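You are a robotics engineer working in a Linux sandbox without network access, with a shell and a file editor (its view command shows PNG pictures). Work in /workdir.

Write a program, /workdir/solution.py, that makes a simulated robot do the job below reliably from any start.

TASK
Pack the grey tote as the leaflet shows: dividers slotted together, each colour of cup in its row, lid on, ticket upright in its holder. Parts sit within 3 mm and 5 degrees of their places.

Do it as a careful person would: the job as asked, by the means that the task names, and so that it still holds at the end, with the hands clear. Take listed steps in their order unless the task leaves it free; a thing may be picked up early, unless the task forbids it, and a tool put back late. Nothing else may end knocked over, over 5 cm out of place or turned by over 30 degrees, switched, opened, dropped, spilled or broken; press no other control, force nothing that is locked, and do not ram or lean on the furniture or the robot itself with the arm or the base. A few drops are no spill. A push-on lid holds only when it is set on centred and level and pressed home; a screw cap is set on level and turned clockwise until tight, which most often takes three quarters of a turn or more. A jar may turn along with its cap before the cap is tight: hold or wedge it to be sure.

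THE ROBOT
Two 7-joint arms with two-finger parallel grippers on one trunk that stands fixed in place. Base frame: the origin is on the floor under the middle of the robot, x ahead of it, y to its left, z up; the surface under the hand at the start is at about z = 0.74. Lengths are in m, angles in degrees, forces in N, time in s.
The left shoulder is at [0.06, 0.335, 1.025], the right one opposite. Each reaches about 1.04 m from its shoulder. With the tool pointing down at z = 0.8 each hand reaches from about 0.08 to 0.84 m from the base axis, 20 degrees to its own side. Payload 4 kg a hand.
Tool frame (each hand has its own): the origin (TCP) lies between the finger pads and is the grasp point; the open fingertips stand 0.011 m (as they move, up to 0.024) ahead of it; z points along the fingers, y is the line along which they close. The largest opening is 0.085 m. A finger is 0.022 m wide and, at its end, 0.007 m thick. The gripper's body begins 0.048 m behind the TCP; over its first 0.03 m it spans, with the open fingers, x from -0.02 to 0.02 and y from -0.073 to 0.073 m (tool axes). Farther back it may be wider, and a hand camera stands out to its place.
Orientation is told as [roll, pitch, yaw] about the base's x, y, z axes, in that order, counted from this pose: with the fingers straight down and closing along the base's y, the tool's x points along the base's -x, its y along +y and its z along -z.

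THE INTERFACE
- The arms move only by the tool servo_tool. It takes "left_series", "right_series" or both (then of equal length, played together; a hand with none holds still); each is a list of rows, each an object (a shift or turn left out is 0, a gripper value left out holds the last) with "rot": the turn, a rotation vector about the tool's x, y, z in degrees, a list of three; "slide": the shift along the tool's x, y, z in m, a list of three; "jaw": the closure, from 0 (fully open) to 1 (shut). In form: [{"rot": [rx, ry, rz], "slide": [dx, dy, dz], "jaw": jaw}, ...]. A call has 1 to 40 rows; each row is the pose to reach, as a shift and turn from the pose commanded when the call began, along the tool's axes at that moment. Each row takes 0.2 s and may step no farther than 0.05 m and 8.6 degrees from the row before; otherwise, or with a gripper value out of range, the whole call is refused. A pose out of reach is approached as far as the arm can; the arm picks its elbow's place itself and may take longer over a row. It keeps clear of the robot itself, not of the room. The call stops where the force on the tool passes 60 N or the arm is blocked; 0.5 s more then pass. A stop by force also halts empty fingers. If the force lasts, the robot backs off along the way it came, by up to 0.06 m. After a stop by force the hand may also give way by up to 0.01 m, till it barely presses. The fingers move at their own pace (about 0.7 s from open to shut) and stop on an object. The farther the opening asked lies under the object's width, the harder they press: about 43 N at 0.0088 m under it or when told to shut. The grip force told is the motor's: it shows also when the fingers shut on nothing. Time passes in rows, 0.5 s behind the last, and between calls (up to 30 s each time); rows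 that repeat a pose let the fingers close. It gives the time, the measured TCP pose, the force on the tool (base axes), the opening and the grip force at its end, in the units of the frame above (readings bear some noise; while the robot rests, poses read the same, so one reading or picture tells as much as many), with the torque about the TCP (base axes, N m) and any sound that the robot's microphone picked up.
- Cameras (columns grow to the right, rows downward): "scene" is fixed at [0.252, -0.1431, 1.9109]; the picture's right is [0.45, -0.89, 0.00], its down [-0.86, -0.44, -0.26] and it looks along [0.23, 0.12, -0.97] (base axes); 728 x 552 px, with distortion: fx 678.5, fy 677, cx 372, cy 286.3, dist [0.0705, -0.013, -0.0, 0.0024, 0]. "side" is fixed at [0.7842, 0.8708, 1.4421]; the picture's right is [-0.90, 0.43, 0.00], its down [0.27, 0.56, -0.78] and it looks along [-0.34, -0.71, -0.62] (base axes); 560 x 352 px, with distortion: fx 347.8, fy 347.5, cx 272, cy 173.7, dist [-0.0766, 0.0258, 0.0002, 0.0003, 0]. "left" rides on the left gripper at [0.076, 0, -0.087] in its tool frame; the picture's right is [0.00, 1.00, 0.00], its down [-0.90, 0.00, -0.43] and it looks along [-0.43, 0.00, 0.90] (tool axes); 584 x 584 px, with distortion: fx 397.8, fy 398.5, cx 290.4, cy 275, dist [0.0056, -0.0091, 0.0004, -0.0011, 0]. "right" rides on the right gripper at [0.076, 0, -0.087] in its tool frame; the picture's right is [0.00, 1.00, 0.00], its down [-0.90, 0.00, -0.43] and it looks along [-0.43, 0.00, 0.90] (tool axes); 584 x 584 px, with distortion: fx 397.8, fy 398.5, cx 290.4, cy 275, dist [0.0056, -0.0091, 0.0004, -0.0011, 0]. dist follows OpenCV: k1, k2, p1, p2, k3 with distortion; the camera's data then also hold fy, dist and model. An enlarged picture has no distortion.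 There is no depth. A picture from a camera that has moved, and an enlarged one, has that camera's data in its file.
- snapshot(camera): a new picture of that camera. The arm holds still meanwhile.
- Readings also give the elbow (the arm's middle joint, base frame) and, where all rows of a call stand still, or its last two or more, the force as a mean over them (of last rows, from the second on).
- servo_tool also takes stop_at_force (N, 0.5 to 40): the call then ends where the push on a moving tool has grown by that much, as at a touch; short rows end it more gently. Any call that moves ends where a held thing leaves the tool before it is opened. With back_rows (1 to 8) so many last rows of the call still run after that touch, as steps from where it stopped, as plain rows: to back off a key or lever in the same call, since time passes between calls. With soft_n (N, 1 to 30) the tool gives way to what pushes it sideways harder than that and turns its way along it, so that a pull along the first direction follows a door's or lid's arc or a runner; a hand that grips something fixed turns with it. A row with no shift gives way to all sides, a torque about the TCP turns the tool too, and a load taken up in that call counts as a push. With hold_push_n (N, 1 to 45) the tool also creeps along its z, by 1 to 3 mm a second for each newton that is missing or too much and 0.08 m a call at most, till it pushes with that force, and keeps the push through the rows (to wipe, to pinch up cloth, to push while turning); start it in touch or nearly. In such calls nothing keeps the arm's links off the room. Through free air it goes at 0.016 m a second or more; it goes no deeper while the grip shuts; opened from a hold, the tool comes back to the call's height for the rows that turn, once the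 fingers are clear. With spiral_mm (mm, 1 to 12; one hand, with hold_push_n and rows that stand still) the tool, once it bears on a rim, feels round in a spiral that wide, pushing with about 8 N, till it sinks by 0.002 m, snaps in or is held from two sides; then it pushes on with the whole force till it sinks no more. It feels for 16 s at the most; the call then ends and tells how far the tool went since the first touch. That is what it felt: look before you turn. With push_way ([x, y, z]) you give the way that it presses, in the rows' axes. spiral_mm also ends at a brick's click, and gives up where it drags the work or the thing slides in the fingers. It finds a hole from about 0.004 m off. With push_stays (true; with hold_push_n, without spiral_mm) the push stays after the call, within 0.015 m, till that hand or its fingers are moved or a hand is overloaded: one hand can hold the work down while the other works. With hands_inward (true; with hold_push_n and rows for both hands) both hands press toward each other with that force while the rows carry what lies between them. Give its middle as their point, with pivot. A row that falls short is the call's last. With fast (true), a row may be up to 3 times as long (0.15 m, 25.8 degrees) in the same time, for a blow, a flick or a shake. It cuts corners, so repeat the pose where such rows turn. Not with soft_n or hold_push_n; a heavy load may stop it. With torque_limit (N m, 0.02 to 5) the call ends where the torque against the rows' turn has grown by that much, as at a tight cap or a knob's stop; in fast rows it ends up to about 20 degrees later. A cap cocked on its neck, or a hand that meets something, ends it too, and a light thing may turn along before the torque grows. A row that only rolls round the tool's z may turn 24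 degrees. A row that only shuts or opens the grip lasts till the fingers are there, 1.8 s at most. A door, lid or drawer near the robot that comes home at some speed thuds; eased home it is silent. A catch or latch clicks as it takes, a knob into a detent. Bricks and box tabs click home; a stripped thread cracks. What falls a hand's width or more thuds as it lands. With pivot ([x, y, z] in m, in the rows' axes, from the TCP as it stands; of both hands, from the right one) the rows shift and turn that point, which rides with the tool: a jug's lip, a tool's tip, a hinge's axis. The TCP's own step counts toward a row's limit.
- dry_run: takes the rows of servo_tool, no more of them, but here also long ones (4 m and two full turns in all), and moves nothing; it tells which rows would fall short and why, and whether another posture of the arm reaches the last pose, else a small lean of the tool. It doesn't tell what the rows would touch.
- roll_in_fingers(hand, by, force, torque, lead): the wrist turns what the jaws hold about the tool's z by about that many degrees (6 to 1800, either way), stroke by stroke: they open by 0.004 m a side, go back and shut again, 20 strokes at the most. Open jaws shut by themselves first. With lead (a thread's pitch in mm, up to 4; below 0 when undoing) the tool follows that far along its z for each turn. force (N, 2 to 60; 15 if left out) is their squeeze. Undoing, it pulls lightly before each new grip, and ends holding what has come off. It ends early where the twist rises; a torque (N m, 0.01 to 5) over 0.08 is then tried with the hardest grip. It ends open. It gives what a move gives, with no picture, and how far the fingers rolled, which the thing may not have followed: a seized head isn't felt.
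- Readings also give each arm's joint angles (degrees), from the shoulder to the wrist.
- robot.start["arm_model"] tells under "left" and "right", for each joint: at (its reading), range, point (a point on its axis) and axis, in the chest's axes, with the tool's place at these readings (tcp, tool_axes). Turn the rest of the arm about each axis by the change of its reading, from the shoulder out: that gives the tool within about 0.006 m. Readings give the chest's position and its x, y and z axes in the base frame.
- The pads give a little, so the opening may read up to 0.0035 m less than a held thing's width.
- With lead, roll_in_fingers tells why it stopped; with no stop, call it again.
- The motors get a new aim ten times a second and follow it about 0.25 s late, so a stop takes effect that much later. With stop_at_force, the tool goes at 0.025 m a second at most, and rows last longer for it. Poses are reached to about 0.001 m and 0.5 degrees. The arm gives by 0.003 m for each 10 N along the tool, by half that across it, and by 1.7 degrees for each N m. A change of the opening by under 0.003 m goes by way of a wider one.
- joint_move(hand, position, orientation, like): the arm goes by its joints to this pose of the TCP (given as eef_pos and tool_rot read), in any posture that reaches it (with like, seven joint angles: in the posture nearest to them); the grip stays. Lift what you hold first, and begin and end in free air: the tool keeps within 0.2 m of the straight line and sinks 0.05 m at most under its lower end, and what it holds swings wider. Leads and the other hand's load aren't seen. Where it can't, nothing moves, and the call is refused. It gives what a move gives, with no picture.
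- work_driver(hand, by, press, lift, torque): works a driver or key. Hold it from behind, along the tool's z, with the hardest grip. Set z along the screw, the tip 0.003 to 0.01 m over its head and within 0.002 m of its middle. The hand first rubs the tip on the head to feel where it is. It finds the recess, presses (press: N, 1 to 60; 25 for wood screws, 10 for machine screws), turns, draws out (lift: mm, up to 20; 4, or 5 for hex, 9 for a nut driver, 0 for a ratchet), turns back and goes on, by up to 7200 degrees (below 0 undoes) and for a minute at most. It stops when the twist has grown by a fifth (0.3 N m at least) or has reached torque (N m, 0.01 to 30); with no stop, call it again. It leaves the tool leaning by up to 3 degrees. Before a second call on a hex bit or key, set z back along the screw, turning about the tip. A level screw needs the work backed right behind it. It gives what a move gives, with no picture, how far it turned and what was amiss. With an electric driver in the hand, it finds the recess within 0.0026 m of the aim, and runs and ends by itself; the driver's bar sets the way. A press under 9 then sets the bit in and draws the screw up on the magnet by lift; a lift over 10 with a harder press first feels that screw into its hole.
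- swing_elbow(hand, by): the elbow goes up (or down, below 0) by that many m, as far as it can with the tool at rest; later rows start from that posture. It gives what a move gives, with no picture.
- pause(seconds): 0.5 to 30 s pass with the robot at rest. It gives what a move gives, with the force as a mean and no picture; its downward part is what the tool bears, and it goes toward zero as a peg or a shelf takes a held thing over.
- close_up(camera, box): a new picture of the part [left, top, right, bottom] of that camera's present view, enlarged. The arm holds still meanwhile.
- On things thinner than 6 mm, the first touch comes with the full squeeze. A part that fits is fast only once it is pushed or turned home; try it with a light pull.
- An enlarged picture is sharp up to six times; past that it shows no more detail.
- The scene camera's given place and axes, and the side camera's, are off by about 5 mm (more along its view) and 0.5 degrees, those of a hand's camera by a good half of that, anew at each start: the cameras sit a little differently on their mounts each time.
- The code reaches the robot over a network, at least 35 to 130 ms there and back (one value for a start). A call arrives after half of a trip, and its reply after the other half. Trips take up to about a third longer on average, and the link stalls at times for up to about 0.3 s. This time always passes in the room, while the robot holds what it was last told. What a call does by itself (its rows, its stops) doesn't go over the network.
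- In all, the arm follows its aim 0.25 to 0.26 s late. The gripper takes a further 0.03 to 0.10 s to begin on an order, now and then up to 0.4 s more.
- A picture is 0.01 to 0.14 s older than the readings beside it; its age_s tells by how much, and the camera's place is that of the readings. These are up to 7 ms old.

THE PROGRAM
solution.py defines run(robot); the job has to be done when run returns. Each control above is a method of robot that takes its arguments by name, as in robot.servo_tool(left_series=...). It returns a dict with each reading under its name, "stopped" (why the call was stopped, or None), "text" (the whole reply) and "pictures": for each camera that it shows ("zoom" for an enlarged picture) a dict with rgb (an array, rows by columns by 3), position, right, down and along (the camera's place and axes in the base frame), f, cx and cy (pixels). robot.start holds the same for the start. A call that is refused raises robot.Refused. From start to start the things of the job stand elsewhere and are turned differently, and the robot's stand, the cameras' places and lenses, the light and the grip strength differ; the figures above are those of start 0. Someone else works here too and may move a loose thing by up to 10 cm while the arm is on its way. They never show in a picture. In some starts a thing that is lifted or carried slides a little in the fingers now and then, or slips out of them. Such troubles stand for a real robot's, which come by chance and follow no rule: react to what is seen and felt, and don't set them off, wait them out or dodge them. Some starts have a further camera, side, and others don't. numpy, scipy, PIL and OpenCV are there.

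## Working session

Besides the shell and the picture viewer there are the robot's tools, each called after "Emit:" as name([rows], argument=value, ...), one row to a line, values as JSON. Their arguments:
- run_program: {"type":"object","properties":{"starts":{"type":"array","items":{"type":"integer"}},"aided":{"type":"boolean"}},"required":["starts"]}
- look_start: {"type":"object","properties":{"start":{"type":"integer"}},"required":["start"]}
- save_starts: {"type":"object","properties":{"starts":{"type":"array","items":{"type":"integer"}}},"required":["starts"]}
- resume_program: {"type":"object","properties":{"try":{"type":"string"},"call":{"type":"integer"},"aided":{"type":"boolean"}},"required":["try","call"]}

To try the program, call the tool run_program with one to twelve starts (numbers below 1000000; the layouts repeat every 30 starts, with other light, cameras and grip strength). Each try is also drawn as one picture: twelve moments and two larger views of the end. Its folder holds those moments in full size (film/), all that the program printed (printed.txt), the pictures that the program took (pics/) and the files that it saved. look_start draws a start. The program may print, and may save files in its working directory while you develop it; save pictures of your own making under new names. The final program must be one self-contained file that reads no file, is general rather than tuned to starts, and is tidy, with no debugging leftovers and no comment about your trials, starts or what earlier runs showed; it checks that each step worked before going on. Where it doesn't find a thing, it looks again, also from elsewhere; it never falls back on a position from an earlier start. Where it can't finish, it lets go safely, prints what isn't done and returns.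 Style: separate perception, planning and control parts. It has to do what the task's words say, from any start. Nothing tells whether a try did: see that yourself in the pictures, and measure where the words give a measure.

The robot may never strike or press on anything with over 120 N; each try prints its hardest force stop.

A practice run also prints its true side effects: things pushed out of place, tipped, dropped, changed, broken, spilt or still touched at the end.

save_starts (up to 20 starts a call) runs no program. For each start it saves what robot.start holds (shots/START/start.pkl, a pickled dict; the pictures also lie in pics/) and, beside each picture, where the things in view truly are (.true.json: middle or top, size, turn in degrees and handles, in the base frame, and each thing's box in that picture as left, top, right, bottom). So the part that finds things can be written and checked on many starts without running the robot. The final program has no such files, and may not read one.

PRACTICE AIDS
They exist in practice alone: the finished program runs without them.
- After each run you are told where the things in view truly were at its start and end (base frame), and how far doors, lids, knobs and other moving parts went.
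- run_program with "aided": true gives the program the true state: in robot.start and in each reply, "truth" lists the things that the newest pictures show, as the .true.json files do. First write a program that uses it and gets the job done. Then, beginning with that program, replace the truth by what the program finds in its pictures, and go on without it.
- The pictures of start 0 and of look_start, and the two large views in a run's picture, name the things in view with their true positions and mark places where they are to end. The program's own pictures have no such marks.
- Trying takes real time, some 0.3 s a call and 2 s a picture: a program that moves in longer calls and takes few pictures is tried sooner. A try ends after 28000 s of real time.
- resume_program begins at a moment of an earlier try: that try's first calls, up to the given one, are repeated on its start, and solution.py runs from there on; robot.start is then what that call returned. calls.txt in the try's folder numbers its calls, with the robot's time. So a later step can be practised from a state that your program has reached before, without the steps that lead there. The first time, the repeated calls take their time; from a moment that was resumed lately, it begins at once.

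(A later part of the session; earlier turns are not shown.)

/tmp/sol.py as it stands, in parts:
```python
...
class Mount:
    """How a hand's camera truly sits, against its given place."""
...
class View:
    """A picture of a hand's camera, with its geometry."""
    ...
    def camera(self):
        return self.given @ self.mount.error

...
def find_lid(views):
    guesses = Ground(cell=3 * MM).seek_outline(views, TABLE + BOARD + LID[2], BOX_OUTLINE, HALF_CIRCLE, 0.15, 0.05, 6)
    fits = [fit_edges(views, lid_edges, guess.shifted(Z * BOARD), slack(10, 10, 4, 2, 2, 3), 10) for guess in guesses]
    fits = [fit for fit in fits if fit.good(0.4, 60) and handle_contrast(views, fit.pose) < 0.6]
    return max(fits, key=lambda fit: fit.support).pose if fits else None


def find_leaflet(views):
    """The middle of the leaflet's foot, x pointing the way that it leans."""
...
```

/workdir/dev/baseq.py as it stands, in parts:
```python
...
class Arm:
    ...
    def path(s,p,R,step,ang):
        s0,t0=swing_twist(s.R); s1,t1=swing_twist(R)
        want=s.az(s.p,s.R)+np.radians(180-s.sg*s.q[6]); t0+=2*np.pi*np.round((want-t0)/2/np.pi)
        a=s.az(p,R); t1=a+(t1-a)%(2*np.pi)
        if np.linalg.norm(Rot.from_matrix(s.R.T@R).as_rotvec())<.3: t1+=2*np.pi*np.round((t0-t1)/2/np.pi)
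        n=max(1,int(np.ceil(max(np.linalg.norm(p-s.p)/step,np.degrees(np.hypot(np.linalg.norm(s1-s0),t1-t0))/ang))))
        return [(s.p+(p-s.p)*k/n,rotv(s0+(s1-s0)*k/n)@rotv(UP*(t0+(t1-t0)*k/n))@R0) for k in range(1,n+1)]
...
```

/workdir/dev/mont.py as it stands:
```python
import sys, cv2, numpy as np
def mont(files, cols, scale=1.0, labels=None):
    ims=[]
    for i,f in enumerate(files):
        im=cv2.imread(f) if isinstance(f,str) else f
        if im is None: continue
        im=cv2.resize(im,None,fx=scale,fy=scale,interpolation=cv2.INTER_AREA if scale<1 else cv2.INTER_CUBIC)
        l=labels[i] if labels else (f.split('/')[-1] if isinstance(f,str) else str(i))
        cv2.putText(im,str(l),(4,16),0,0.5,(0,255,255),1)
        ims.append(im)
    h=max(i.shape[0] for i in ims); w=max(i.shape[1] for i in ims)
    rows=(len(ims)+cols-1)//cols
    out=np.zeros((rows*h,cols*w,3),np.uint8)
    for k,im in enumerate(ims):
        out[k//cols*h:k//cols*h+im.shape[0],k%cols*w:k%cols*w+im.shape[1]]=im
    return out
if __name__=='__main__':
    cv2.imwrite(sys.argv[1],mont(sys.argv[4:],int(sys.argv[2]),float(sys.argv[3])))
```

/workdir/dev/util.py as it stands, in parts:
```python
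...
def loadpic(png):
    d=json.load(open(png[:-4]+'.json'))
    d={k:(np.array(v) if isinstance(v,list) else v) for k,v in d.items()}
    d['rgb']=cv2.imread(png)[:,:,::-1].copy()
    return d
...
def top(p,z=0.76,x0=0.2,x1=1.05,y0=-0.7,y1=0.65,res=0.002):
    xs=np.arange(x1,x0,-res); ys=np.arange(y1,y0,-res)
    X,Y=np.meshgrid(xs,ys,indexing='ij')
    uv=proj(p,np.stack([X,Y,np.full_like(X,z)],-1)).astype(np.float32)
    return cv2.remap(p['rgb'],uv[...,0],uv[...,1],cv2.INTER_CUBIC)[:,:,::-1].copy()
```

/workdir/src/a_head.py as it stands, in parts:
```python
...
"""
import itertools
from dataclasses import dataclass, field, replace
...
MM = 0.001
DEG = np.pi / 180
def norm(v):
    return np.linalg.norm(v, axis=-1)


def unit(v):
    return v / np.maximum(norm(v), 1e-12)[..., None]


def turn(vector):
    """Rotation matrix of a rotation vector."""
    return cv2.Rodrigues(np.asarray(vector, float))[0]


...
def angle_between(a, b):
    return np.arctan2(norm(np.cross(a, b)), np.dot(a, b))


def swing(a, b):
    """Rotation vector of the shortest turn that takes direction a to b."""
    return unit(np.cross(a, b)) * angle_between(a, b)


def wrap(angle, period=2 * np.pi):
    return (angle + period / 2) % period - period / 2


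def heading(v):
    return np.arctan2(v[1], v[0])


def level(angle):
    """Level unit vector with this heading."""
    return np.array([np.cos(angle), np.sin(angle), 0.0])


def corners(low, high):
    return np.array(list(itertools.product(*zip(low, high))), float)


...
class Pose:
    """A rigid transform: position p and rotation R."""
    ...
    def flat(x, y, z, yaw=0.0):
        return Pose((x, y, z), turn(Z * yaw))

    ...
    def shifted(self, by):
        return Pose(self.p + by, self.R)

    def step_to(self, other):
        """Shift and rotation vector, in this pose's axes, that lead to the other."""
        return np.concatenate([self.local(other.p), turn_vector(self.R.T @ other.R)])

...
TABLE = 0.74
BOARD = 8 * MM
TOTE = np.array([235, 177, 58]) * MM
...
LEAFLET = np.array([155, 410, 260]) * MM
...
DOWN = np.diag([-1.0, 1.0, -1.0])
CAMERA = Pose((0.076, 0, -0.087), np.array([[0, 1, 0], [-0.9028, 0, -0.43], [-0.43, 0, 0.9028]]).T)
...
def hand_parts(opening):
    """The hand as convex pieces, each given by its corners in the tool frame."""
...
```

View /workdir/v/a.png

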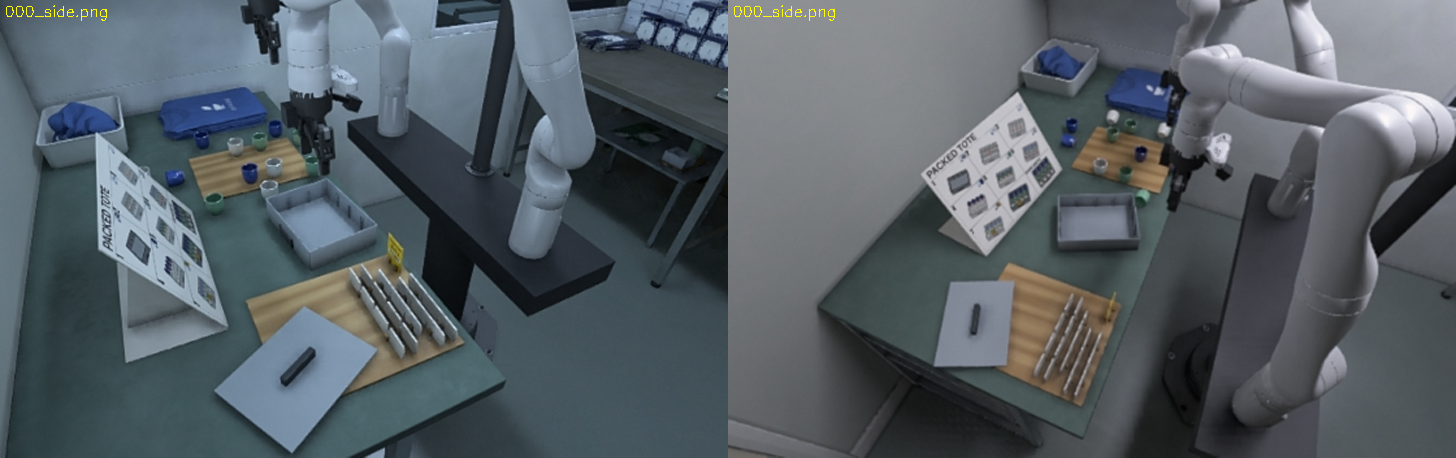

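```bash
cd /workdir && sed -i 's/^import itertools$/import functools\nimport itertools/' src/a_head.py && cat > src/e_plan.py <<'EOF'


# ================================================================= planning
# -------------------------------------------------------------------- reach

SHOULDERS = {"left": np.array([0.06, 0.335, 1.025]), "right": np.array([0.06, -0.335, 1.025])}
UPPER_ARM, FOREARM, WRIST = 0.421, 0.3143, 0.3095


def strain(side, tool, give=0.0):
    """How awkward a tool pose is for an arm with its elbow up: 0 is easy, inf is out of reach."""
    arm = tool.p - WRIST * tool.R[:, 2] - SHOULDERS[side]
    length = norm(arm)
    if not 0.258 - 0.01 * give < length < 0.724 + 0.008 * give:
        return np.inf
    way = arm / length
    along = (UPPER_ARM ** 2 - FOREARM ** 2 + length ** 2) / (2 * length)
    forearm = unit(arm - way * along - unit(Z - way[2] * way) * np.sqrt(UPPER_ARM ** 2 - along ** 2))
    bend = angle_between(forearm, tool.R[:, 2]) / DEG
    hinge = unit(np.cross(forearm, tool.R[:, 2]))
    roll = abs(np.arctan2(hinge @ tool.R[:, 0], -hinge @ tool.R[:, 1])) / DEG
    square = hinge @ unit(np.cross(Z, way))
    if not 18 - 10 * give < bend < 110 + 5 * give or roll > 145 + 25 * give or square < 0.35 - 0.3 * give:
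        return np.inf
    return (max(0, length - 0.70) * 30 + max(0, 0.30 - length) * 15 + max(0, roll - 90) / 70
            + max(0, bend - 100) / 20 + max(0, 35 - bend) / 30 + max(0, 0.8 - square))


def bearing(side, tool):
    """Heading from the shoulder to the wrist."""
    return heading(tool.p - WRIST * tool.R[:, 2] - SHOULDERS[side])


def pointing(twist, lean=(0, 0, 0)):
    """Tool axes: pointing down, twisted about the vertical, then leant."""
    return turn(lean) @ turn(Z * twist) @ DOWN


def lean_and_twist(side, tool):
    """Inverse of pointing; the twist is unwrapped to the range that the wrist can roll through."""
    lean = swing(Z, -tool.R[:, 2])
    twist, ahead = heading((turn(-lean) @ tool.R @ DOWN)[:, 0]), bearing(side, tool)
    return lean, ahead + (twist - ahead) % (2 * np.pi)


def between(side, start, goal, stride, swivel, start_twist=None):
    """Tool poses from start to goal, no farther apart than stride and swivel."""
    (lean0, twist0), (lean1, twist1) = lean_and_twist(side, start), lean_and_twist(side, goal)
    if start_twist is not None:
        twist0 = start_twist + wrap(twist0 - start_twist)
    turning = norm(lean1 - lean0) + abs(twist1 - twist0)
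    count = max(1, int(np.ceil(max(norm(goal.p - start.p) / stride, turning / swivel))))
    return [Pose(start.p + (goal.p - start.p) * s, pointing(twist0 + (twist1 - twist0) * s, lean0 + (lean1 - lean0) * s))
            for s in np.arange(1, count + 1) / count]


# ---------------------------------------------------------------- clearance


def cloud(points, spacing):
    """Points along all lines between the corners of a convex thing."""
    lines = [np.linspace(a, b, int(norm(b - a) / spacing) + 2) for a, b in itertools.combinations(points, 2)]
    lines = np.concatenate(lines)
    return lines[np.unique(np.round(lines / spacing), axis=0, return_index=True)[1]]


@functools.lru_cache(maxsize=None)
def hand_cloud(opening):
    return np.concatenate([np.concatenate([part, cloud(part, 4 * MM if part[:, 2].max() > -0.03 else 12 * MM)])
                           for part in hand_parts(opening)])


class Terrain:
    """The height of what stands on the table, with margins of several widths."""

    CELL, LOW, SHAPE = 2 * MM, np.array([0.1, -0.9]), (560, 900)
    MARGINS = (1, 2, 4, 8, 14)

    def __init__(self, solids, leaflet=None, cloth=()):
        height = np.zeros(self.SHAPE, np.float32)
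        for points in sorted(solids, key=lambda points: points[:, 2].max()):
            outline = cv2.convexHull(self.cells(points)[:, ::-1].astype(np.int32))
            cv2.fillConvexPoly(height, outline, float(points[:, 2].max()))
        if len(cloth):
            cells = tuple(self.cells(cloth).T)
            height[cells] = np.maximum(height[cells], TABLE + 0.045)
        if leaflet is not None:
            places = self.LOW + np.moveaxis(np.indices(self.SHAPE), 0, -1) * self.CELL
            local = (places - leaflet.p[:2]) @ leaflet.R[:2, :2]
            under = (local[..., 0] > -0.005) & (local[..., 0] < 0.2) & (np.abs(local[..., 1]) < LEAFLET[1] / 2 + 0.01)
            slope = TABLE + np.minimum((local[..., 0] + 0.012) / LEAFLET[0], 1.05) * LEAFLET[2]
            height = np.maximum(height, (slope * under).astype(np.float32))
        self.height = height

    def cells(self, points):
        return np.clip(np.round((points[:, :2] - self.LOW) / self.CELL).astype(int), 0, np.array(self.SHAPE) - 1)

    @functools.cached_property
    def widened(self):
        return [cv2.dilate(self.height, cv2.getStructuringElement(cv2.MORPH_ELLIPSE, (2 * m + 1, 2 * m + 1)))
                for m in self.MARGINS]

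    def room(self, points, floor=TABLE + BOARD + 2 * MM):
        """The widest margin that these points keep from all things; 0 if they touch one."""
        if points[:, 2].min() < floor:
            return 0.0
        cells, room = tuple(self.cells(points).T), 0.0
        for margin, height in zip(self.MARGINS, self.widened):
            if (points[:, 2] - height[cells]).min() < margin * self.CELL * 0.6:
                break
            room = margin * self.CELL
        return room

    def crowding(self, points, floor=TABLE + BOARD + 2 * MM):
        """A cost for little room; inf for none."""
        room = self.room(points, floor)
        return 6 * MM / room if room else np.inf


def route(side, start, goal, terrain, points):
    """Waypoints that take the hand, given as points, to the goal in the clear; None if there are none."""
    least = min(16 * MM, terrain.room(start(points)), terrain.room(goal(points)))

    def passable(way):
        steps = [step for a, b in zip([start] + way, way) for step in between(side, a, b, 0.02, 8 * DEG)]
        return all(terrain.room(step(points)) >= least and strain(side, step, 1) < np.inf for step in steps)

    def raised(pose, height, back=0.0):
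        return pose.shifted(Z * max(0, height - pose.p[2]) - level(bearing(side, pose)) * back)

    ways = [[goal]]
    for back in (0, 0.04, 0.12):
        ways += [[raised(start, height, back), raised(goal, height, back), goal] for height in (0.88, 0.93, 1.0)]
    middle = SHOULDERS[side] + level((bearing(side, start) + bearing(side, goal)) / 2) * 0.48
    twist = (lean_and_twist(side, start)[1] + lean_and_twist(side, goal)[1]) / 2
    ways += [[raised(start, 0.9, back), Pose((*middle[:2], height), pointing(twist)), raised(goal, 0.9, back), goal]
             for back in (0, 0.03) for height in (0.93, 1.05)]
    return next(filter(passable, ways), None)


# --------------------------------------------------------------- viewpoints

SIGHT = CAMERA.R @ unit(np.array([0, -0.24, 1]))


def viewpoint(side, now, target, distance, terrain, points, slant=(0, 0, 0), twist=None):
    """A tool pose from which the camera has the target in the free part of its picture.

    slant is the wished level offset of the camera per unit of height over the
    target, and twist the wished twist (the present one if left out).
    """
    wished, back = unit(Z + slant), unit((SHOULDERS[side] - target) * (1, 1, 0))
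    present = lean_and_twist(side, now)[1]
    across = np.cross(Z, back)
    ways = [unit(wished + back * b + across * a) for b in (0, 0.2, 0.45, 0.8, 1.3, -0.25) for a in (0, -0.3, 0.3)]
    options = []
    for way, roll in itertools.product(ways, np.arange(45, 316, 22.5) * DEG):
        angle = heading(-back) + roll
        axes = pointing(angle, swing(pointing(angle) @ SIGHT, -way))
        tool = Pose(target + way * distance - axes @ CAMERA.p, axes)
        turning = 0.25 * abs(angle - present) if twist is None else abs(wrap(angle - twist))
        options.append((4 * angle_between(way, wished) + turning + strain(side, tool), tool))
    for cost, tool in sorted(options, key=lambda option: option[0]):
        if cost < np.inf and terrain.room(tool(points)) >= 16 * MM:
            return tool
    return None
EOF
cat > src/g_control.py <<'EOF'


# ================================================================== control


class Setback(Exception):
    """A step went wrong; the scene has to be looked at again before going on."""


class Lost(Setback):
    """What the hand held has left it."""


def jaw_for(opening):
    """The closure that gives this opening."""
    return float(np.interp(opening / MM, (0, 13, 16.7, 25.5, 34.4, 55.5, 59.5, 85), (1, 0.845, 0.8, 0.7, 0.6, 0.35, 0.3, 0)))


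class Arm:
    """One arm: its readings, its moves and its camera."""

    def __init__(self, robot, side):
        self.robot, self.side, self.mount = robot, side, Mount()
        self.read(robot.start)

    def read(self, reply):
        def value(name):
            return reply[f"{self.side}_{name}"]

        axes = Rotation.from_euler("xyz", value("tool_rot"), degrees=True).as_matrix()
        self.tool = Pose(value("eef_pos"), axes @ DOWN)
        self.opening, self.force = value("width"), np.array(value("wrist_force"))
        roll = value("joint angles")[6] * DEG
        self.twist = bearing(self.side, self.tool) + np.pi + (-roll if self.side == "left" else roll)

    def send(self, rows, **options):
        """Plays rows; tells why they were stopped, if they were."""
        reply = self.robot.servo_tool(**{f"{self.side}_series": rows}, **options)
        self.read(reply)
        if "left the tool" in (reply["stopped"] or ""):
            raise Lost("it slipped out of the fingers")
        return reply["stopped"]

    def follow(self, poses, opening=None, **options):
        for first in range(0, len(poses), 20):
            steps = [self.tool.step_to(pose) for pose in poses[first:first + 20]]
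            rows = [{"slide": step[:3].tolist(), "rot": (step[3:] / DEG).tolist()} for step in steps]
            if opening is not None:
                rows[0]["jaw"] = jaw_for(opening)
            stopped = self.send(rows, **options)
            if stopped:
                return stopped
        return None

    def move(self, *goals, stride=0.035, opening=None):
        """Moves through free air by way of these poses."""
        poses, start, twist = [], self.tool, self.twist
        for goal in goals:
            poses += between(self.side, start, goal, stride, 7 * DEG, twist)
            start, twist = goal, None
        stopped = self.follow(poses, opening)
        if stopped or norm(self.tool.p - start.p) > 0.02:
            raise Setback(f"the {self.side} arm did not get there: {stopped}")

    def feel(self, goal, force):
        """Moves slowly to the goal; tells whether it met this force on the way."""
        return bool(self.follow(between(self.side, self.tool, goal, 0.02, 3 * DEG, self.twist), stop_at_force=force))

    def settle(self, goal, within=0.5 * MM):
        """Corrects what is left of the last move's error."""
        for _ in range(8):
            error = self.tool.step_to(goal)
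            if norm(error[:3] @ self.tool.R[:2].T) < within and norm(error[:3]) < 2 * within \
                    and norm(error[3:]) < 0.3 * DEG:
                break
            self.move(goal, stride=0.005)

    def rise(self, height, stride=0.015):
        self.move(self.tool.shifted(Z * height), stride=stride)

    def set_fingers(self, opening):
        self.send([{"jaw": jaw_for(opening)}])

    def press(self, force, way=-Z, rows=6):
        self.send([{"slide": [0, 0, 0]}] * rows, hold_push_n=force, push_way=(way @ self.tool.R).tolist())

    def look(self):
        picture = self.robot.snapshot(camera=self.side)["pictures"][self.side]
        return View(picture, self.mount, self.opening)
EOF
cat > dev/build.sh <<'EOF'
#!/bin/bash
# usage: dev/build.sh [extra.py]  -> solution.py
cd /workdir; cat src/*.py "$@" > solution.py; python3 -m py_compile solution.py && rm -rf __pycache__ && wc -l solution.py
EOF
chmod +x dev/build.sh
cat > dev/x_collect.py <<'EOF'

import pickle
def run(robot):
    L,R=Arm(robot,'left'),Arm(robot,'right'); data=[]
    def snap(arm,tag):
        pic=robot.snapshot(camera=arm.side)['pictures'][arm.side]; v=View(pic,arm.mount,arm.opening)
        data.append(dict(tag=tag,side=arm.side,p=arm.tool.p,R=arm.tool.R,opening=arm.opening,pos=pic['position'],axes=v.given.R)); pickle.dump(data,open('data.pkl','wb'))
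        return v
    def park(arm,op=None):
        s=1 if arm.side=='left' else -1
        g=Pose((0.26,0.62*s,1.02),pointing(s*55*DEG+np.pi))
        arm.move(arm.tool.shifted(Z*max(0,1.0-arm.tool.p[2])),g,opening=op) if arm.tool.p[2]<.99 and strain(arm.side,arm.tool.shifted(Z*(1-arm.tool.p[2])),1)<9 else arm.move(g,opening=op)
    T=Terrain([corners((0.3,-1,0),(1.2,1,0.86)),corners((0.8,-1,0),(1.2,1,1.01))]); pts=hand_cloud(0.0)
    def look(arm,target,dist,tag,**k):
        g=viewpoint(arm.side,arm.tool,np.array(target),dist,T,hand_cloud(round(arm.opening,2)),**k)
        if g is None: print('no view',tag); return []
        w=route(arm.side,arm.tool,g,T,pts)
        if w is None: print('no route',tag); w=[g]
        try: arm.move(*w)
        except Setback as e: print(tag,e)
        return [snap(arm,tag)]
    R.move(Pose((0.26,-0.62,1.02),pointing(125*DEG)),opening=0); L.set_fingers(0)
    views=[]
    for t in ((0.78,0.38),(0.5,0.38),(0.6,0.08)): views+=look(L,(*t,0.76),0.46,'survey',slant=(-0.25*(t[0]>.7),0,0))
    park(L)
    for t in ((0.5,-0.42),(0.8,-0.42),(0.78,-0.1),(0.5,-0.1)): views+=look(R,(*t,0.76),0.46,'survey',slant=(-0.25*(t[0]>.7),0,0))
    tt=[t for t in robot.start['truth'] if 'tote' in t['name']][0]
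    tote=Pose.flat(*tt['centre'][:2],0.74,tt['yaw']*DEG)@Pose((0,.0035,0)); top=tote(Z*TOTE[2]); lf=find_leaflet(views)
    T=Terrain([corners((0.3,-1,0),(1.2,1,0.825))],lf)
    for arm in (R,L):
        if arm is L: park(R)
        a=heading(top-SHOULDERS[arm.side]); n=tote.R[:,1]
        for roll,d,sl in ((270,.26,(0,0,0)),(225,.33,n*.6),(180,.24,(0,0,0)),(180,.42,(0,0,0)),(135,.33,-n*.6),(90,.26,(0,0,0))):
            views+=look(arm,top,d,'cal',slant=sl,twist=a+roll*DEG)
        arm.set_fingers(0.085); snap(arm,'open')
    ds=[t for t in robot.start['truth'] if 'divider' in t['name']]
    c=np.mean([t['centre'] for t in ds],0) if ds else np.array([.5,.36,.77])
    for sl in ((0.25,0,0),(-0.25,0,0)): look(L,c,0.3,'rack',slant=sl,twist=np.pi)
    k=c+[-0.08,-0.11,0.02]
    for sl in ((0.5,0,0),(-0.1,-0.3,0)): look(L,k,0.22,'ticket',slant=sl)
    lid=find_lid(views[:3])
    if lid:
        for sl in ((0,0.3,0),(-0.3,-0.2,0)): look(L,lid.p,0.3,'lid',slant=sl)
    park(L); R.set_fingers(0)
    cs=[t for t in robot.start['truth'] if 'cup' in t['name']]; cs.sort(key=lambda t:-t['tilt'])
    for t in cs[:1]+cs[-5:-4]+cs[-1:]:
        for sl in ((0,0.4,0),(0,-0.2,0)): look(R,t['centre'],0.21,'cup',slant=sl)
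EOF
dev/build.sh dev/x_collect.py
```

```text
1043 solution.py
```

Emit:
run_program(starts=[1,4,6,9,11,12,15,19], aided=true)

```text
start 1: the program ran to its end; ended at 135 s after 77 calls; force stops 0; side effects: none; picture: runs/013_start1/film.png
truly, at the start (base frame, m): grey tote middle [0.587, -0.019, 0.769], turned 25.0 degrees; long divider middle [0.523, 0.353, 0.766], turned -89.0 degrees; long divider middle [0.549, 0.353, 0.766], turned -89.0 degrees; short divider middle [0.443, 0.389, 0.766], turned -89.0 degrees; short divider middle [0.469, 0.39, 0.766], turned -89.0 degrees; short divider middle [0.496, 0.352, 0.766], turned -89.0 degrees; white tasting cup middle [0.52, -0.528, 0.761], turned 15.0 degrees; white tasting cup middle [0.443, -0.539, 0.763], turned -74.0 degrees; white tasting cup middle [0.663, -0.24, 0.771], turned -73.0 degrees; white tasting cup middle [0.727, -0.528, 0.761], turned 12.0 degrees; green tasting cup middle [0.572, -0.238, 0.771], turned -16.0 degrees; green tasting cup middle [0.685, -0.416, 0.771], turned -32.0 degrees; green tasting cup middle [0.641, -0.497, 0.763], turned 144.0 degrees; green tasting cup middle [0.492, -0.176, 0.761], turned 1.0 degrees; blue tasting cup middle [0.556, -0.356, 0.771], turned -14.0 degrees; blue tasting cup middle [0.824, -0.336, 0.761], turned 104.0 degrees
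truly, at the end (base frame, m): grey tote middle [0.587, -0.019, 0.769], turned 25.0 degrees; long divider middle [0.523, 0.353, 0.766], turned -89.0 degrees; long divider middle [0.549, 0.353, 0.766], turned -89.0 degrees; short divider middle [0.443, 0.389, 0.766], turned -89.0 degrees; short divider middle [0.469, 0.39, 0.766], turned -89.0 degrees; short divider middle [0.496, 0.352, 0.766], turned -89.0 degrees; white tasting cup middle [0.52, -0.528, 0.761], turned 15.0 degrees; white tasting cup middle [0.443, -0.539, 0.763], turned -74.0 degrees; white tasting cup middle [0.663, -0.24, 0.771], turned -73.0 degrees; white tasting cup middle [0.727, -0.528, 0.761], turned 12.0 degrees; green tasting cup middle [0.572, -0.238, 0.771], turned -16.0 degrees; green tasting cup middle [0.685, -0.416, 0.771], turned -32.0 degrees; green tasting cup middle [0.641, -0.497, 0.763], turned 144.0 degrees; green tasting cup middle [0.492, -0.176, 0.761], turned 1.0 degrees; blue tasting cup middle [0.556, -0.356, 0.771], turned -14.0 degrees; blue tasting cup middle [0.824, -0.336, 0.761], turned 104.0 degrees

start 4: the program ran to its end; ended at 118 s after 75 calls; force stops 0; side effects: none; picture: runs/013_start4/film.png
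truly, at the start (base frame, m): grey tote middle [0.689, -0.012, 0.769], turned -95.0 degrees; long divider middle [0.58, 0.321, 0.766], turned -93.0 degrees; long divider middle [0.606, 0.32, 0.766], turned -93.0 degrees; short divider middle [0.503, 0.363, 0.766], turned -93.0 degrees; short divider middle [0.529, 0.361, 0.766], turned -93.0 degrees; short divider middle [0.554, 0.323, 0.766], turned -93.0 degrees; white tasting cup middle [0.454, -0.368, 0.761], turned -93.0 degrees; white tasting cup middle [0.929, -0.3, 0.763], turned -69.0 degrees; white tasting cup middle [0.615, -0.244, 0.771], turned 57.0 degrees; white tasting cup middle [0.907, -0.52, 0.763], turned -120.0 degrees; green tasting cup middle [0.51, -0.019, 0.763], turned 91.0 degrees; green tasting cup middle [0.669, -0.347, 0.771], turned 149.0 degrees; green tasting cup middle [0.756, -0.436, 0.771], turned -19.0 degrees; green tasting cup middle [0.771, -0.195, 0.763], turned -35.0 degrees; blue tasting cup middle [0.474, -0.463, 0.763], turned 50.0 degrees; blue tasting cup middle [0.529, -0.152, 0.763], turned -95.0 degrees
truly, at the end (base frame, m): grey tote middle [0.689, -0.012, 0.769], turned -95.0 degrees; long divider middle [0.58, 0.321, 0.766], turned -93.0 degrees; long divider middle [0.606, 0.32, 0.766], turned -93.0 degrees; short divider middle [0.503, 0.363, 0.766], turned -93.0 degrees; short divider middle [0.529, 0.361, 0.766], turned -93.0 degrees; short divider middle [0.554, 0.323, 0.766], turned -93.0 degrees; white tasting cup middle [0.454, -0.368, 0.761], turned -93.0 degrees; white tasting cup middle [0.929, -0.3, 0.763], turned -69.0 degrees; white tasting cup middle [0.615, -0.244, 0.771], turned 57.0 degrees; white tasting cup middle [0.907, -0.52,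 0.763], turned -120.0 degrees; green tasting cup middle [0.51, -0.019, 0.763], turned 91.0 degrees; green tasting cup middle [0.669, -0.347, 0.771], turned 149.0 degrees; green tasting cup middle [0.756, -0.436, 0.771], turned -19.0 degrees; green tasting cup middle [0.771, -0.195, 0.763], turned -35.0 degrees; blue tasting cup middle [0.474, -0.463, 0.763], turned 50.0 degrees; blue tasting cup middle [0.529, -0.152, 0.763], turned -95.0 degrees

start 6: the program ran to its end; ended at 128 s after 76 calls; force stops 0; side effects: none; picture: runs/013_start6/film.png
truly, at the start (base frame, m): grey tote middle [0.687, -0.044, 0.769], turned 79.0 degrees; long divider middle [0.568, 0.267, 0.766], turned -91.0 degrees; long divider middle [0.595, 0.266, 0.766], turned -91.0 degrees; short divider middle [0.489, 0.306, 0.766], turned -91.0 degrees; short divider middle [0.516, 0.305, 0.766], turned -91.0 degrees; short divider middle [0.542, 0.267, 0.766], turned -91.0 degrees; white tasting cup middle [0.688, -0.294, 0.771], turned 31.0 degrees; white tasting cup middle [0.847, -0.589, 0.763], turned 78.0 degrees; white tasting cup middle [0.946, -0.404, 0.763], turned 86.0 degrees; white tasting cup middle [0.554, -0.39, 0.771], turned 160.0 degrees; green tasting cup middle [0.523, -0.113, 0.763], turned -54.0 degrees; green tasting cup middle [0.698, -0.589, 0.763], turned -62.0 degrees; green tasting cup middle [0.566, -0.475, 0.771], turned -142.0 degrees; green tasting cup middle [0.87, -0.44, 0.763], turned -99.0 degrees; blue tasting cup middle [0.507, -0.221, 0.763], turned 65.0 degrees; blue tasting cup middle [0.47, -0.494, 0.763], turned -85.0 degrees
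truly, at the end (base frame, m): grey tote middle [0.687, -0.044, 0.769], turned 79.0 degrees; long divider middle [0.568, 0.267, 0.766], turned -91.0 degrees; long divider middle [0.595, 0.266, 0.766], turned -91.0 degrees; short divider middle [0.489, 0.306, 0.766], turned -91.0 degrees; short divider middle [0.516, 0.305, 0.766], turned -91.0 degrees; short divider middle [0.542, 0.267, 0.766], turned -91.0 degrees; white tasting cup middle [0.688, -0.294, 0.771], turned 31.0 degrees; white tasting cup middle [0.847, -0.589, 0.763], turned 78.0 degrees; white tasting cup middle [0.946, -0.404, 0.763], turned 86.0 degrees; white tasting cup middle [0.554, -0.39, 0.771], turned 160.0 degrees; green tasting cup middle [0.523, -0.113, 0.763], turned -54.0 degrees; green tasting cup middle [0.698, -0.589, 0.763], turned -62.0 degrees; green tasting cup middle [0.566, -0.475, 0.771], turned -142.0 degrees; green tasting cup middle [0.87, -0.44, 0.763], turned -99.0 degrees; blue tasting cup middle [0.507, -0.221, 0.763], turned 65.0 degrees; blue tasting cup middle [0.47, -0.494, 0.763], turned -85.0 degrees

start 9: the program crashed; ended at 7 s after 2 calls; force stops 0; side effects: none; picture: runs/013_start9/film.png
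truly, at the start (base frame, m): grey tote middle [0.631, 0.148, 0.769], turned 170.0 degrees; long divider middle [0.531, 0.464, 0.766], turned -93.0 degrees; long divider middle [0.558, 0.462, 0.766], turned -93.0 degrees; short divider middle [0.454, 0.505, 0.766], turned -93.0 degrees; short divider middle [0.48, 0.504, 0.766], turned -93.0 degrees; short divider middle [0.505, 0.465, 0.766], turned -93.0 degrees; white tasting cup middle [0.719, -0.111, 0.771], turned 74.0 degrees; white tasting cup middle [0.69, -0.379, 0.763], turned -25.0 degrees; white tasting cup middle [0.451, 0.146, 0.763], turned 90.0 degrees; white tasting cup middle [0.9, -0.236, 0.763], turned 76.0 degrees; green tasting cup middle [0.584, -0.005, 0.761], turned -1.0 degrees; green tasting cup middle [0.628, -0.112, 0.771], turned -2.0 degrees; green tasting cup middle [0.709, -0.278, 0.771], turned 105.0 degrees; green tasting cup middle [0.824, -0.177, 0.763], turned 12.0 degrees; blue tasting cup middle [0.472, -0.315, 0.771], turned 152.0 degrees; blue tasting cup middle [0.436, 0.031, 0.763], turned 66.0 degrees
truly, at the end (base frame, m): grey tote middle [0.631, 0.148, 0.769], turned 170.0 degrees; long divider middle [0.531, 0.464, 0.766], turned -93.0 degrees; long divider middle [0.558, 0.462, 0.766], turned -93.0 degrees; short divider middle [0.454, 0.505, 0.766], turned -93.0 degrees; short divider middle [0.48, 0.504, 0.766], turned -93.0 degrees; short divider middle [0.505, 0.465, 0.766], turned -93.0 degrees; white tasting cup middle [0.719, -0.111, 0.771], turned 74.0 degrees; white tasting cup middle [0.69, -0.379, 0.763], turned -25.0 degrees; white tasting cup middle [0.451, 0.146, 0.763], turned 90.0 degrees; white tasting cup middle [0.9, -0.236, 0.763],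 turned 76.0 degrees; green tasting cup middle [0.584, -0.005, 0.761], turned -1.0 degrees; green tasting cup middle [0.628, -0.112, 0.771], turned -2.0 degrees; green tasting cup middle [0.709, -0.278, 0.771], turned 105.0 degrees; green tasting cup middle [0.824, -0.177, 0.763], turned 12.0 degrees; blue tasting cup middle [0.472, -0.315, 0.771], turned 152.0 degrees; blue tasting cup middle [0.436, 0.031, 0.763], turned 66.0 degrees
Traceback (most recent call last):
  File "solution.py", line 1018, in run
    R.move(Pose((0.26,-0.62,1.02),pointing(125*DEG)),opening=0); L.set_fingers(0)
    ~~~~~~^^^^^^^^^^^^^^^^^^^^^^^^^^^^^^^^^^^^^^^^^^^^^^^^^^^^^
  File "solution.py", line 970, in move
    raise Setback(f"the {self.side} arm did not get there: {stopped}")
<run_path>.Setback: the right arm did not get there: stopped in row 10 (right hand): the arm was blocked (hand on something outside); the commanded pose is now the measured one

start 11: the program ran to its end; ended at 133 s after 76 calls; force stops 0; side effects: none; picture: runs/013_start11/film.png
truly, at the start (base frame, m): grey tote middle [0.706, -0.049, 0.769], turned -178.0 degrees; long divider middle [0.577, 0.325, 0.766], turned -94.0 degrees; long divider middle [0.604, 0.323, 0.766], turned -94.0 degrees; short divider middle [0.501, 0.368, 0.766], turned -94.0 degrees; short divider middle [0.527, 0.366, 0.766], turned -94.0 degrees; short divider middle [0.551, 0.327, 0.766], turned -94.0 degrees; white tasting cup middle [0.532, -0.144, 0.763], turned -119.0 degrees; white tasting cup middle [0.731, -0.585, 0.763], turned 158.0 degrees; white tasting cup middle [0.711, -0.498, 0.771], turned 179.0 degrees; white tasting cup middle [0.973, -0.426, 0.763], turned -126.0 degrees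; green tasting cup middle [0.506, -0.329, 0.771], turned 107.0 degrees; green tasting cup middle [0.64, -0.466, 0.771], turned 55.0 degrees; green tasting cup middle [0.744, -0.229, 0.763], turned -176.0 degrees; green tasting cup middle [0.651, -0.336, 0.771], turned -12.0 degrees; blue tasting cup middle [0.553, -0.584, 0.763], turned -71.0 degrees; blue tasting cup middle [0.878, -0.413, 0.761], turned 95.0 degrees
truly, at the end (base frame, m): grey tote middle [0.706, -0.049, 0.769], turned -178.0 degrees; long divider middle [0.577, 0.325, 0.766], turned -94.0 degrees; long divider middle [0.604, 0.323, 0.766], turned -94.0 degrees; short divider middle [0.501, 0.368, 0.766], turned -94.0 degrees; short divider middle [0.527, 0.366, 0.766], turned -94.0 degrees; short divider middle [0.551, 0.327, 0.766], turned -94.0 degrees; white tasting cup middle [0.532, -0.144, 0.763], turned -119.0 degrees; white tasting cup middle [0.731, -0.585, 0.763], turned 158.0 degrees; white tasting cup middle [0.711, -0.498, 0.771], turned 179.0 degrees; white tasting cup middle [0.973, -0.426, 0.763], turned -126.0 degrees; green tasting cup middle [0.506, -0.329, 0.771], turned 107.0 degrees; green tasting cup middle [0.64, -0.466, 0.771], turned 55.0 degrees; green tasting cup middle [0.744, -0.229, 0.763], turned -176.0 degrees; green tasting cup middle [0.651, -0.336, 0.771], turned -12.0 degrees; blue tasting cup middle [0.553, -0.584, 0.763], turned -71.0 degrees; blue tasting cup middle [0.878, -0.413, 0.761], turned 95.0 degrees

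start 12: the program crashed; ended at 8 s after 2 calls; force stops 0; side effects: none; picture: runs/013_start12/film.png
truly, at the start (base frame, m): grey tote middle [0.577, 0.201, 0.769], turned 1.0 degrees; long divider middle [0.479, 0.514, 0.766], turned -94.0 degrees; long divider middle [0.506, 0.512, 0.766], turned -94.0 degrees; short divider middle [0.403, 0.558, 0.766], turned -94.0 degrees; short divider middle [0.429, 0.556, 0.766], turned -94.0 degrees; short divider middle [0.453, 0.516, 0.766], turned -94.0 degrees; white tasting cup middle [0.89, -0.253, 0.763], turned -39.0 degrees; white tasting cup middle [0.441, -0.391, 0.763], turned -26.0 degrees; white tasting cup middle [0.561, 0.012, 0.763], turned -49.0 degrees; white tasting cup middle [0.631, -0.025, 0.761], turned -178.0 degrees; green tasting cup middle [0.723, -0.352, 0.763], turned -62.0 degrees; green tasting cup middle [0.821, -0.162, 0.763], turned 130.0 degrees; green tasting cup middle [0.62, -0.199, 0.771], turned 74.0 degrees; green tasting cup middle [0.698, -0.026, 0.763], turned -93.0 degrees; blue tasting cup middle [0.499, -0.146, 0.771], turned 44.0 degrees; blue tasting cup middle [0.561, -0.297, 0.771], turned -135.0 degrees
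truly, at the end (base frame, m): grey tote middle [0.577, 0.201, 0.769], turned 1.0 degrees; long divider middle [0.479, 0.514, 0.766], turned -94.0 degrees; long divider middle [0.506, 0.512, 0.766], turned -94.0 degrees; short divider middle [0.403, 0.558, 0.766], turned -94.0 degrees; short divider middle [0.429, 0.556, 0.766], turned -94.0 degrees; short divider middle [0.453, 0.516, 0.766], turned -94.0 degrees; white tasting cup middle [0.89, -0.253, 0.763], turned -39.0 degrees; white tasting cup middle [0.441, -0.391, 0.763], turned -26.0 degrees; white tasting cup middle [0.561, 0.012, 0.763], turned -49.0 degrees; white tasting cup middle [0.631, -0.025, 0.761], turned -178.0 degrees; green tasting cup middle [0.723, -0.352, 0.763], turned -62.0 degrees; green tasting cup middle [0.821, -0.162, 0.763], turned 130.0 degrees; green tasting cup middle [0.62, -0.199, 0.771], turned 74.0 degrees; green tasting cup middle [0.698, -0.026, 0.763], turned -93.0 degrees; blue tasting cup middle [0.499, -0.146, 0.771], turned 44.0 degrees; blue tasting cup middle [0.561, -0.297, 0.771], turned -135.0 degrees
Traceback (most recent call last):
  File "solution.py", line 1018, in run
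    R.move(Pose((0.26,-0.62,1.02),pointing(125*DEG)),opening=0); L.set_fingers(0)
    ~~~~~~^^^^^^^^^^^^^^^^^^^^^^^^^^^^^^^^^^^^^^^^^^^^^^^^^^^^^
  File "solution.py", line 970, in move
    raise Setback(f"the {self.side} arm did not get there: {stopped}")
<run_path>.Setback: the right arm did not get there: stopped in row 10 (right hand): the arm was blocked (hand on something outside); the commanded pose is now the measured one

start 15: the program ran to its end; ended at 133 s after 74 calls; force stops 0; side effects: none; picture: runs/013_start15/film.png
truly, at the start (base frame, m): grey tote middle [0.535, -0.017, 0.769], turned 93.0 degrees; long divider middle [0.476, 0.322, 0.766], turned -90.0 degrees; long divider middle [0.502, 0.322, 0.766], turned -90.0 degrees; short divider middle [0.396, 0.36, 0.766], turned -90.0 degrees; short divider middle [0.423, 0.36, 0.766], turned -90.0 degrees; short divider middle [0.449, 0.322, 0.766], turned -90.0 degrees; white tasting cup middle [0.455, -0.195, 0.763], turned 130.0 degrees; white tasting cup middle [0.592, -0.446, 0.771], turned 12.0 degrees; white tasting cup middle [0.381, -0.102, 0.763], turned 16.0 degrees; white tasting cup middle [0.687, -0.528, 0.761], turned -177.0 degrees; green tasting cup middle [0.494, -0.515, 0.763], turned 40.0 degrees; green tasting cup middle [0.781, -0.361, 0.763], turned -144.0 degrees; green tasting cup middle [0.454, -0.312, 0.771], turned -100.0 degrees; green tasting cup middle [0.673, -0.235, 0.771], turned 84.0 degrees; blue tasting cup middle [0.506, -0.379, 0.771], turned 0.0 degrees; blue tasting cup middle [0.664, -0.352, 0.771], turned 12.0 degrees
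truly, at the end (base frame, m): grey tote middle [0.535, -0.017, 0.769], turned 93.0 degrees; long divider middle [0.476, 0.322, 0.766], turned -90.0 degrees; long divider middle [0.502, 0.322, 0.766], turned -90.0 degrees; short divider middle [0.396, 0.36, 0.766], turned -90.0 degrees; short divider middle [0.423, 0.36, 0.766], turned -90.0 degrees; short divider middle [0.449, 0.322, 0.766], turned -90.0 degrees; white tasting cup middle [0.455, -0.195, 0.763], turned 130.0 degrees; white tasting cup middle [0.592, -0.446, 0.771], turned 12.0 degrees; white tasting cup middle [0.381, -0.102, 0.763], turned 16.0 degrees; white tasting cup middle [0.687, -0.528, 0.761], turned -177.0 degrees; green tasting cup middle [0.494, -0.515, 0.763], turned 40.0 degrees; green tasting cup middle [0.781, -0.361, 0.763], turned -144.0 degrees; green tasting cup middle [0.454, -0.312, 0.771], turned -100.0 degrees; green tasting cup middle [0.673, -0.235, 0.771], turned 84.0 degrees; blue tasting cup middle [0.506, -0.379, 0.771], turned 0.0 degrees; blue tasting cup middle [0.664, -0.352, 0.771], turned 12.0 degrees
no route cal
no view ticket
no view ticket

start 19: the program ran to its end; ended at 131 s after 76 calls; force stops 0; side effects: none; picture: runs/013_start19/film.png
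truly, at the start (base frame, m): grey tote middle [0.653, 0.096, 0.769], turned -91.0 degrees; long divider middle [0.627, 0.423, 0.766], turned -86.0 degrees; long divider middle [0.653, 0.425, 0.766], turned -86.0 degrees; short divider middle [0.545, 0.455, 0.766], turned -86.0 degrees; short divider middle [0.571, 0.457, 0.766], turned -86.0 degrees; short divider middle [0.6, 0.422, 0.766], turned -86.0 degrees; white tasting cup middle [0.674, -0.431, 0.763], turned 141.0 degrees; white tasting cup middle [0.556, -0.242, 0.771], turned -169.0 degrees; white tasting cup middle [0.774, -0.409, 0.763], turned 175.0 degrees; white tasting cup middle [0.852, -0.16, 0.771], turned -59.0 degrees; green tasting cup middle [0.654, -0.248, 0.771], turned -87.0 degrees; green tasting cup middle [0.742, -0.315, 0.771], turned -113.0 degrees; green tasting cup middle [0.727, -0.082, 0.763], turned -33.0 degrees; green tasting cup middle [0.658, -0.347, 0.771], turned -6.0 degrees; blue tasting cup middle [1.003, -0.344, 0.763], turned 91.0 degrees; blue tasting cup middle [0.57, -0.072, 0.763], turned 87.0 degrees
truly, at the end (base frame, m): grey tote middle [0.653, 0.096, 0.769], turned -91.0 degrees; long divider middle [0.627, 0.423, 0.766], turned -86.0 degrees; long divider middle [0.653, 0.425, 0.766], turned -86.0 degrees; short divider middle [0.545, 0.455, 0.766], turned -86.0 degrees; short divider middle [0.571, 0.457, 0.766], turned -86.0 degrees; short divider middle [0.6, 0.422, 0.766], turned -86.0 degrees; white tasting cup middle [0.674, -0.431, 0.763], turned 141.0 degrees; white tasting cup middle [0.556, -0.242, 0.771], turned -169.0 degrees; white tasting cup middle [0.774, -0.409, 0.763], turned 175.0 degrees; white tasting cup middle [0.852, -0.16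, 0.771], turned -59.0 degrees; green tasting cup middle [0.654, -0.248, 0.771], turned -87.0 degrees; green tasting cup middle [0.742, -0.315, 0.771], turned -113.0 degrees; green tasting cup middle [0.727, -0.082, 0.763], turned -33.0 degrees; green tasting cup middle [0.658, -0.347, 0.771], turned -6.0 degrees; blue tasting cup middle [1.003, -0.344, 0.763], turned 91.0 degrees; blue tasting cup middle [0.57, -0.072, 0.763], turned 87.0 degrees
```

```bash
cd /workdir && ls runs/013_start9/film runs/013_start9/pics; cat runs/013_start9/calls.txt; python3 dev/mont.py v/a.png 3 0.75 $(ls runs/013_start9/film/* | tail -3) runs/013_start9/pics/000_scene.png runs/013_start12/pics/000_scene.png $(ls runs/013_start12/film/* | tail -1)
```

```text
runs/013_start9/film:
00_0s.png
01_0s.png
02_0s.png
03_7s.png
04_7s.png
05_7s.png
06_7s.png
07_7s.png
08_7s.png
09_7s.png
10_7s.png
11_7s.png

runs/013_start9/pics:
000_left.json
000_left.png
000_right.json
000_right.png
000_scene.json
000_scene.png
000_side.json
000_side.png
1 4.7 s servo_tool
2 7.2 s servo_tool
```

View /workdir/v/a.png

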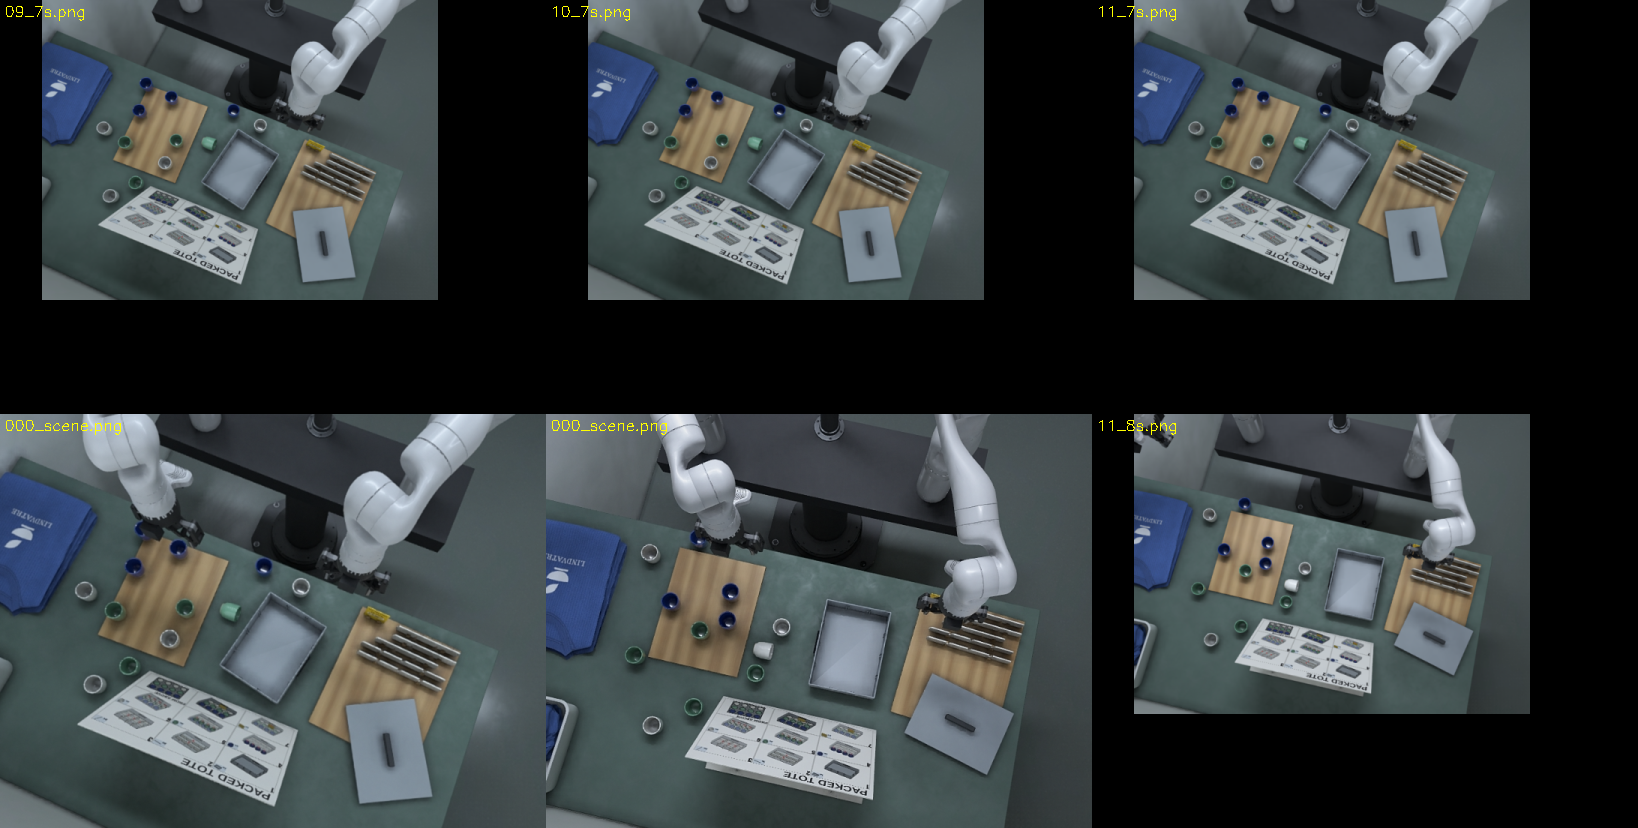

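```bash
cd /workdir && cat > /tmp/b.py <<'EOF'
import sys; sys.path.insert(0,'dev')
from t import *
from util import top
ims=[]
for s in (9,12,29):
    p=loadpic(f'shots/{s}/pics/000_scene.png')
    for z,x0,x1,y0,y1 in ((0,-.3,.6,-1.1,-.3),(.74,.4,1.6,-1.1,0.2)):
        res=(y1-y0)/400; im=top(p,z,x0,x1,y0,y1,res); im=np.clip(im*1.6,0,255).astype(np.uint8)
        for y in np.arange(-1.1,y1,.1): cv2.putText(im,f'{y:.1f}',(int((y1-y)/res)-8,12),0,.3,(0,255,255)); im[14:24,min(399,int((y1-y)/res))]=255
        for x in np.arange(x0,x1,.1): cv2.putText(im,f'{x:.1f}',(0,int((x1-x)/res)),0,.3,(0,255,255))
        ims.append(im)
cv2.imwrite('v/a.png',mont(ims[::2]+ims[1::2],3,1))
EOF
python3 /tmp/b.py
```

```text
(no output)
```

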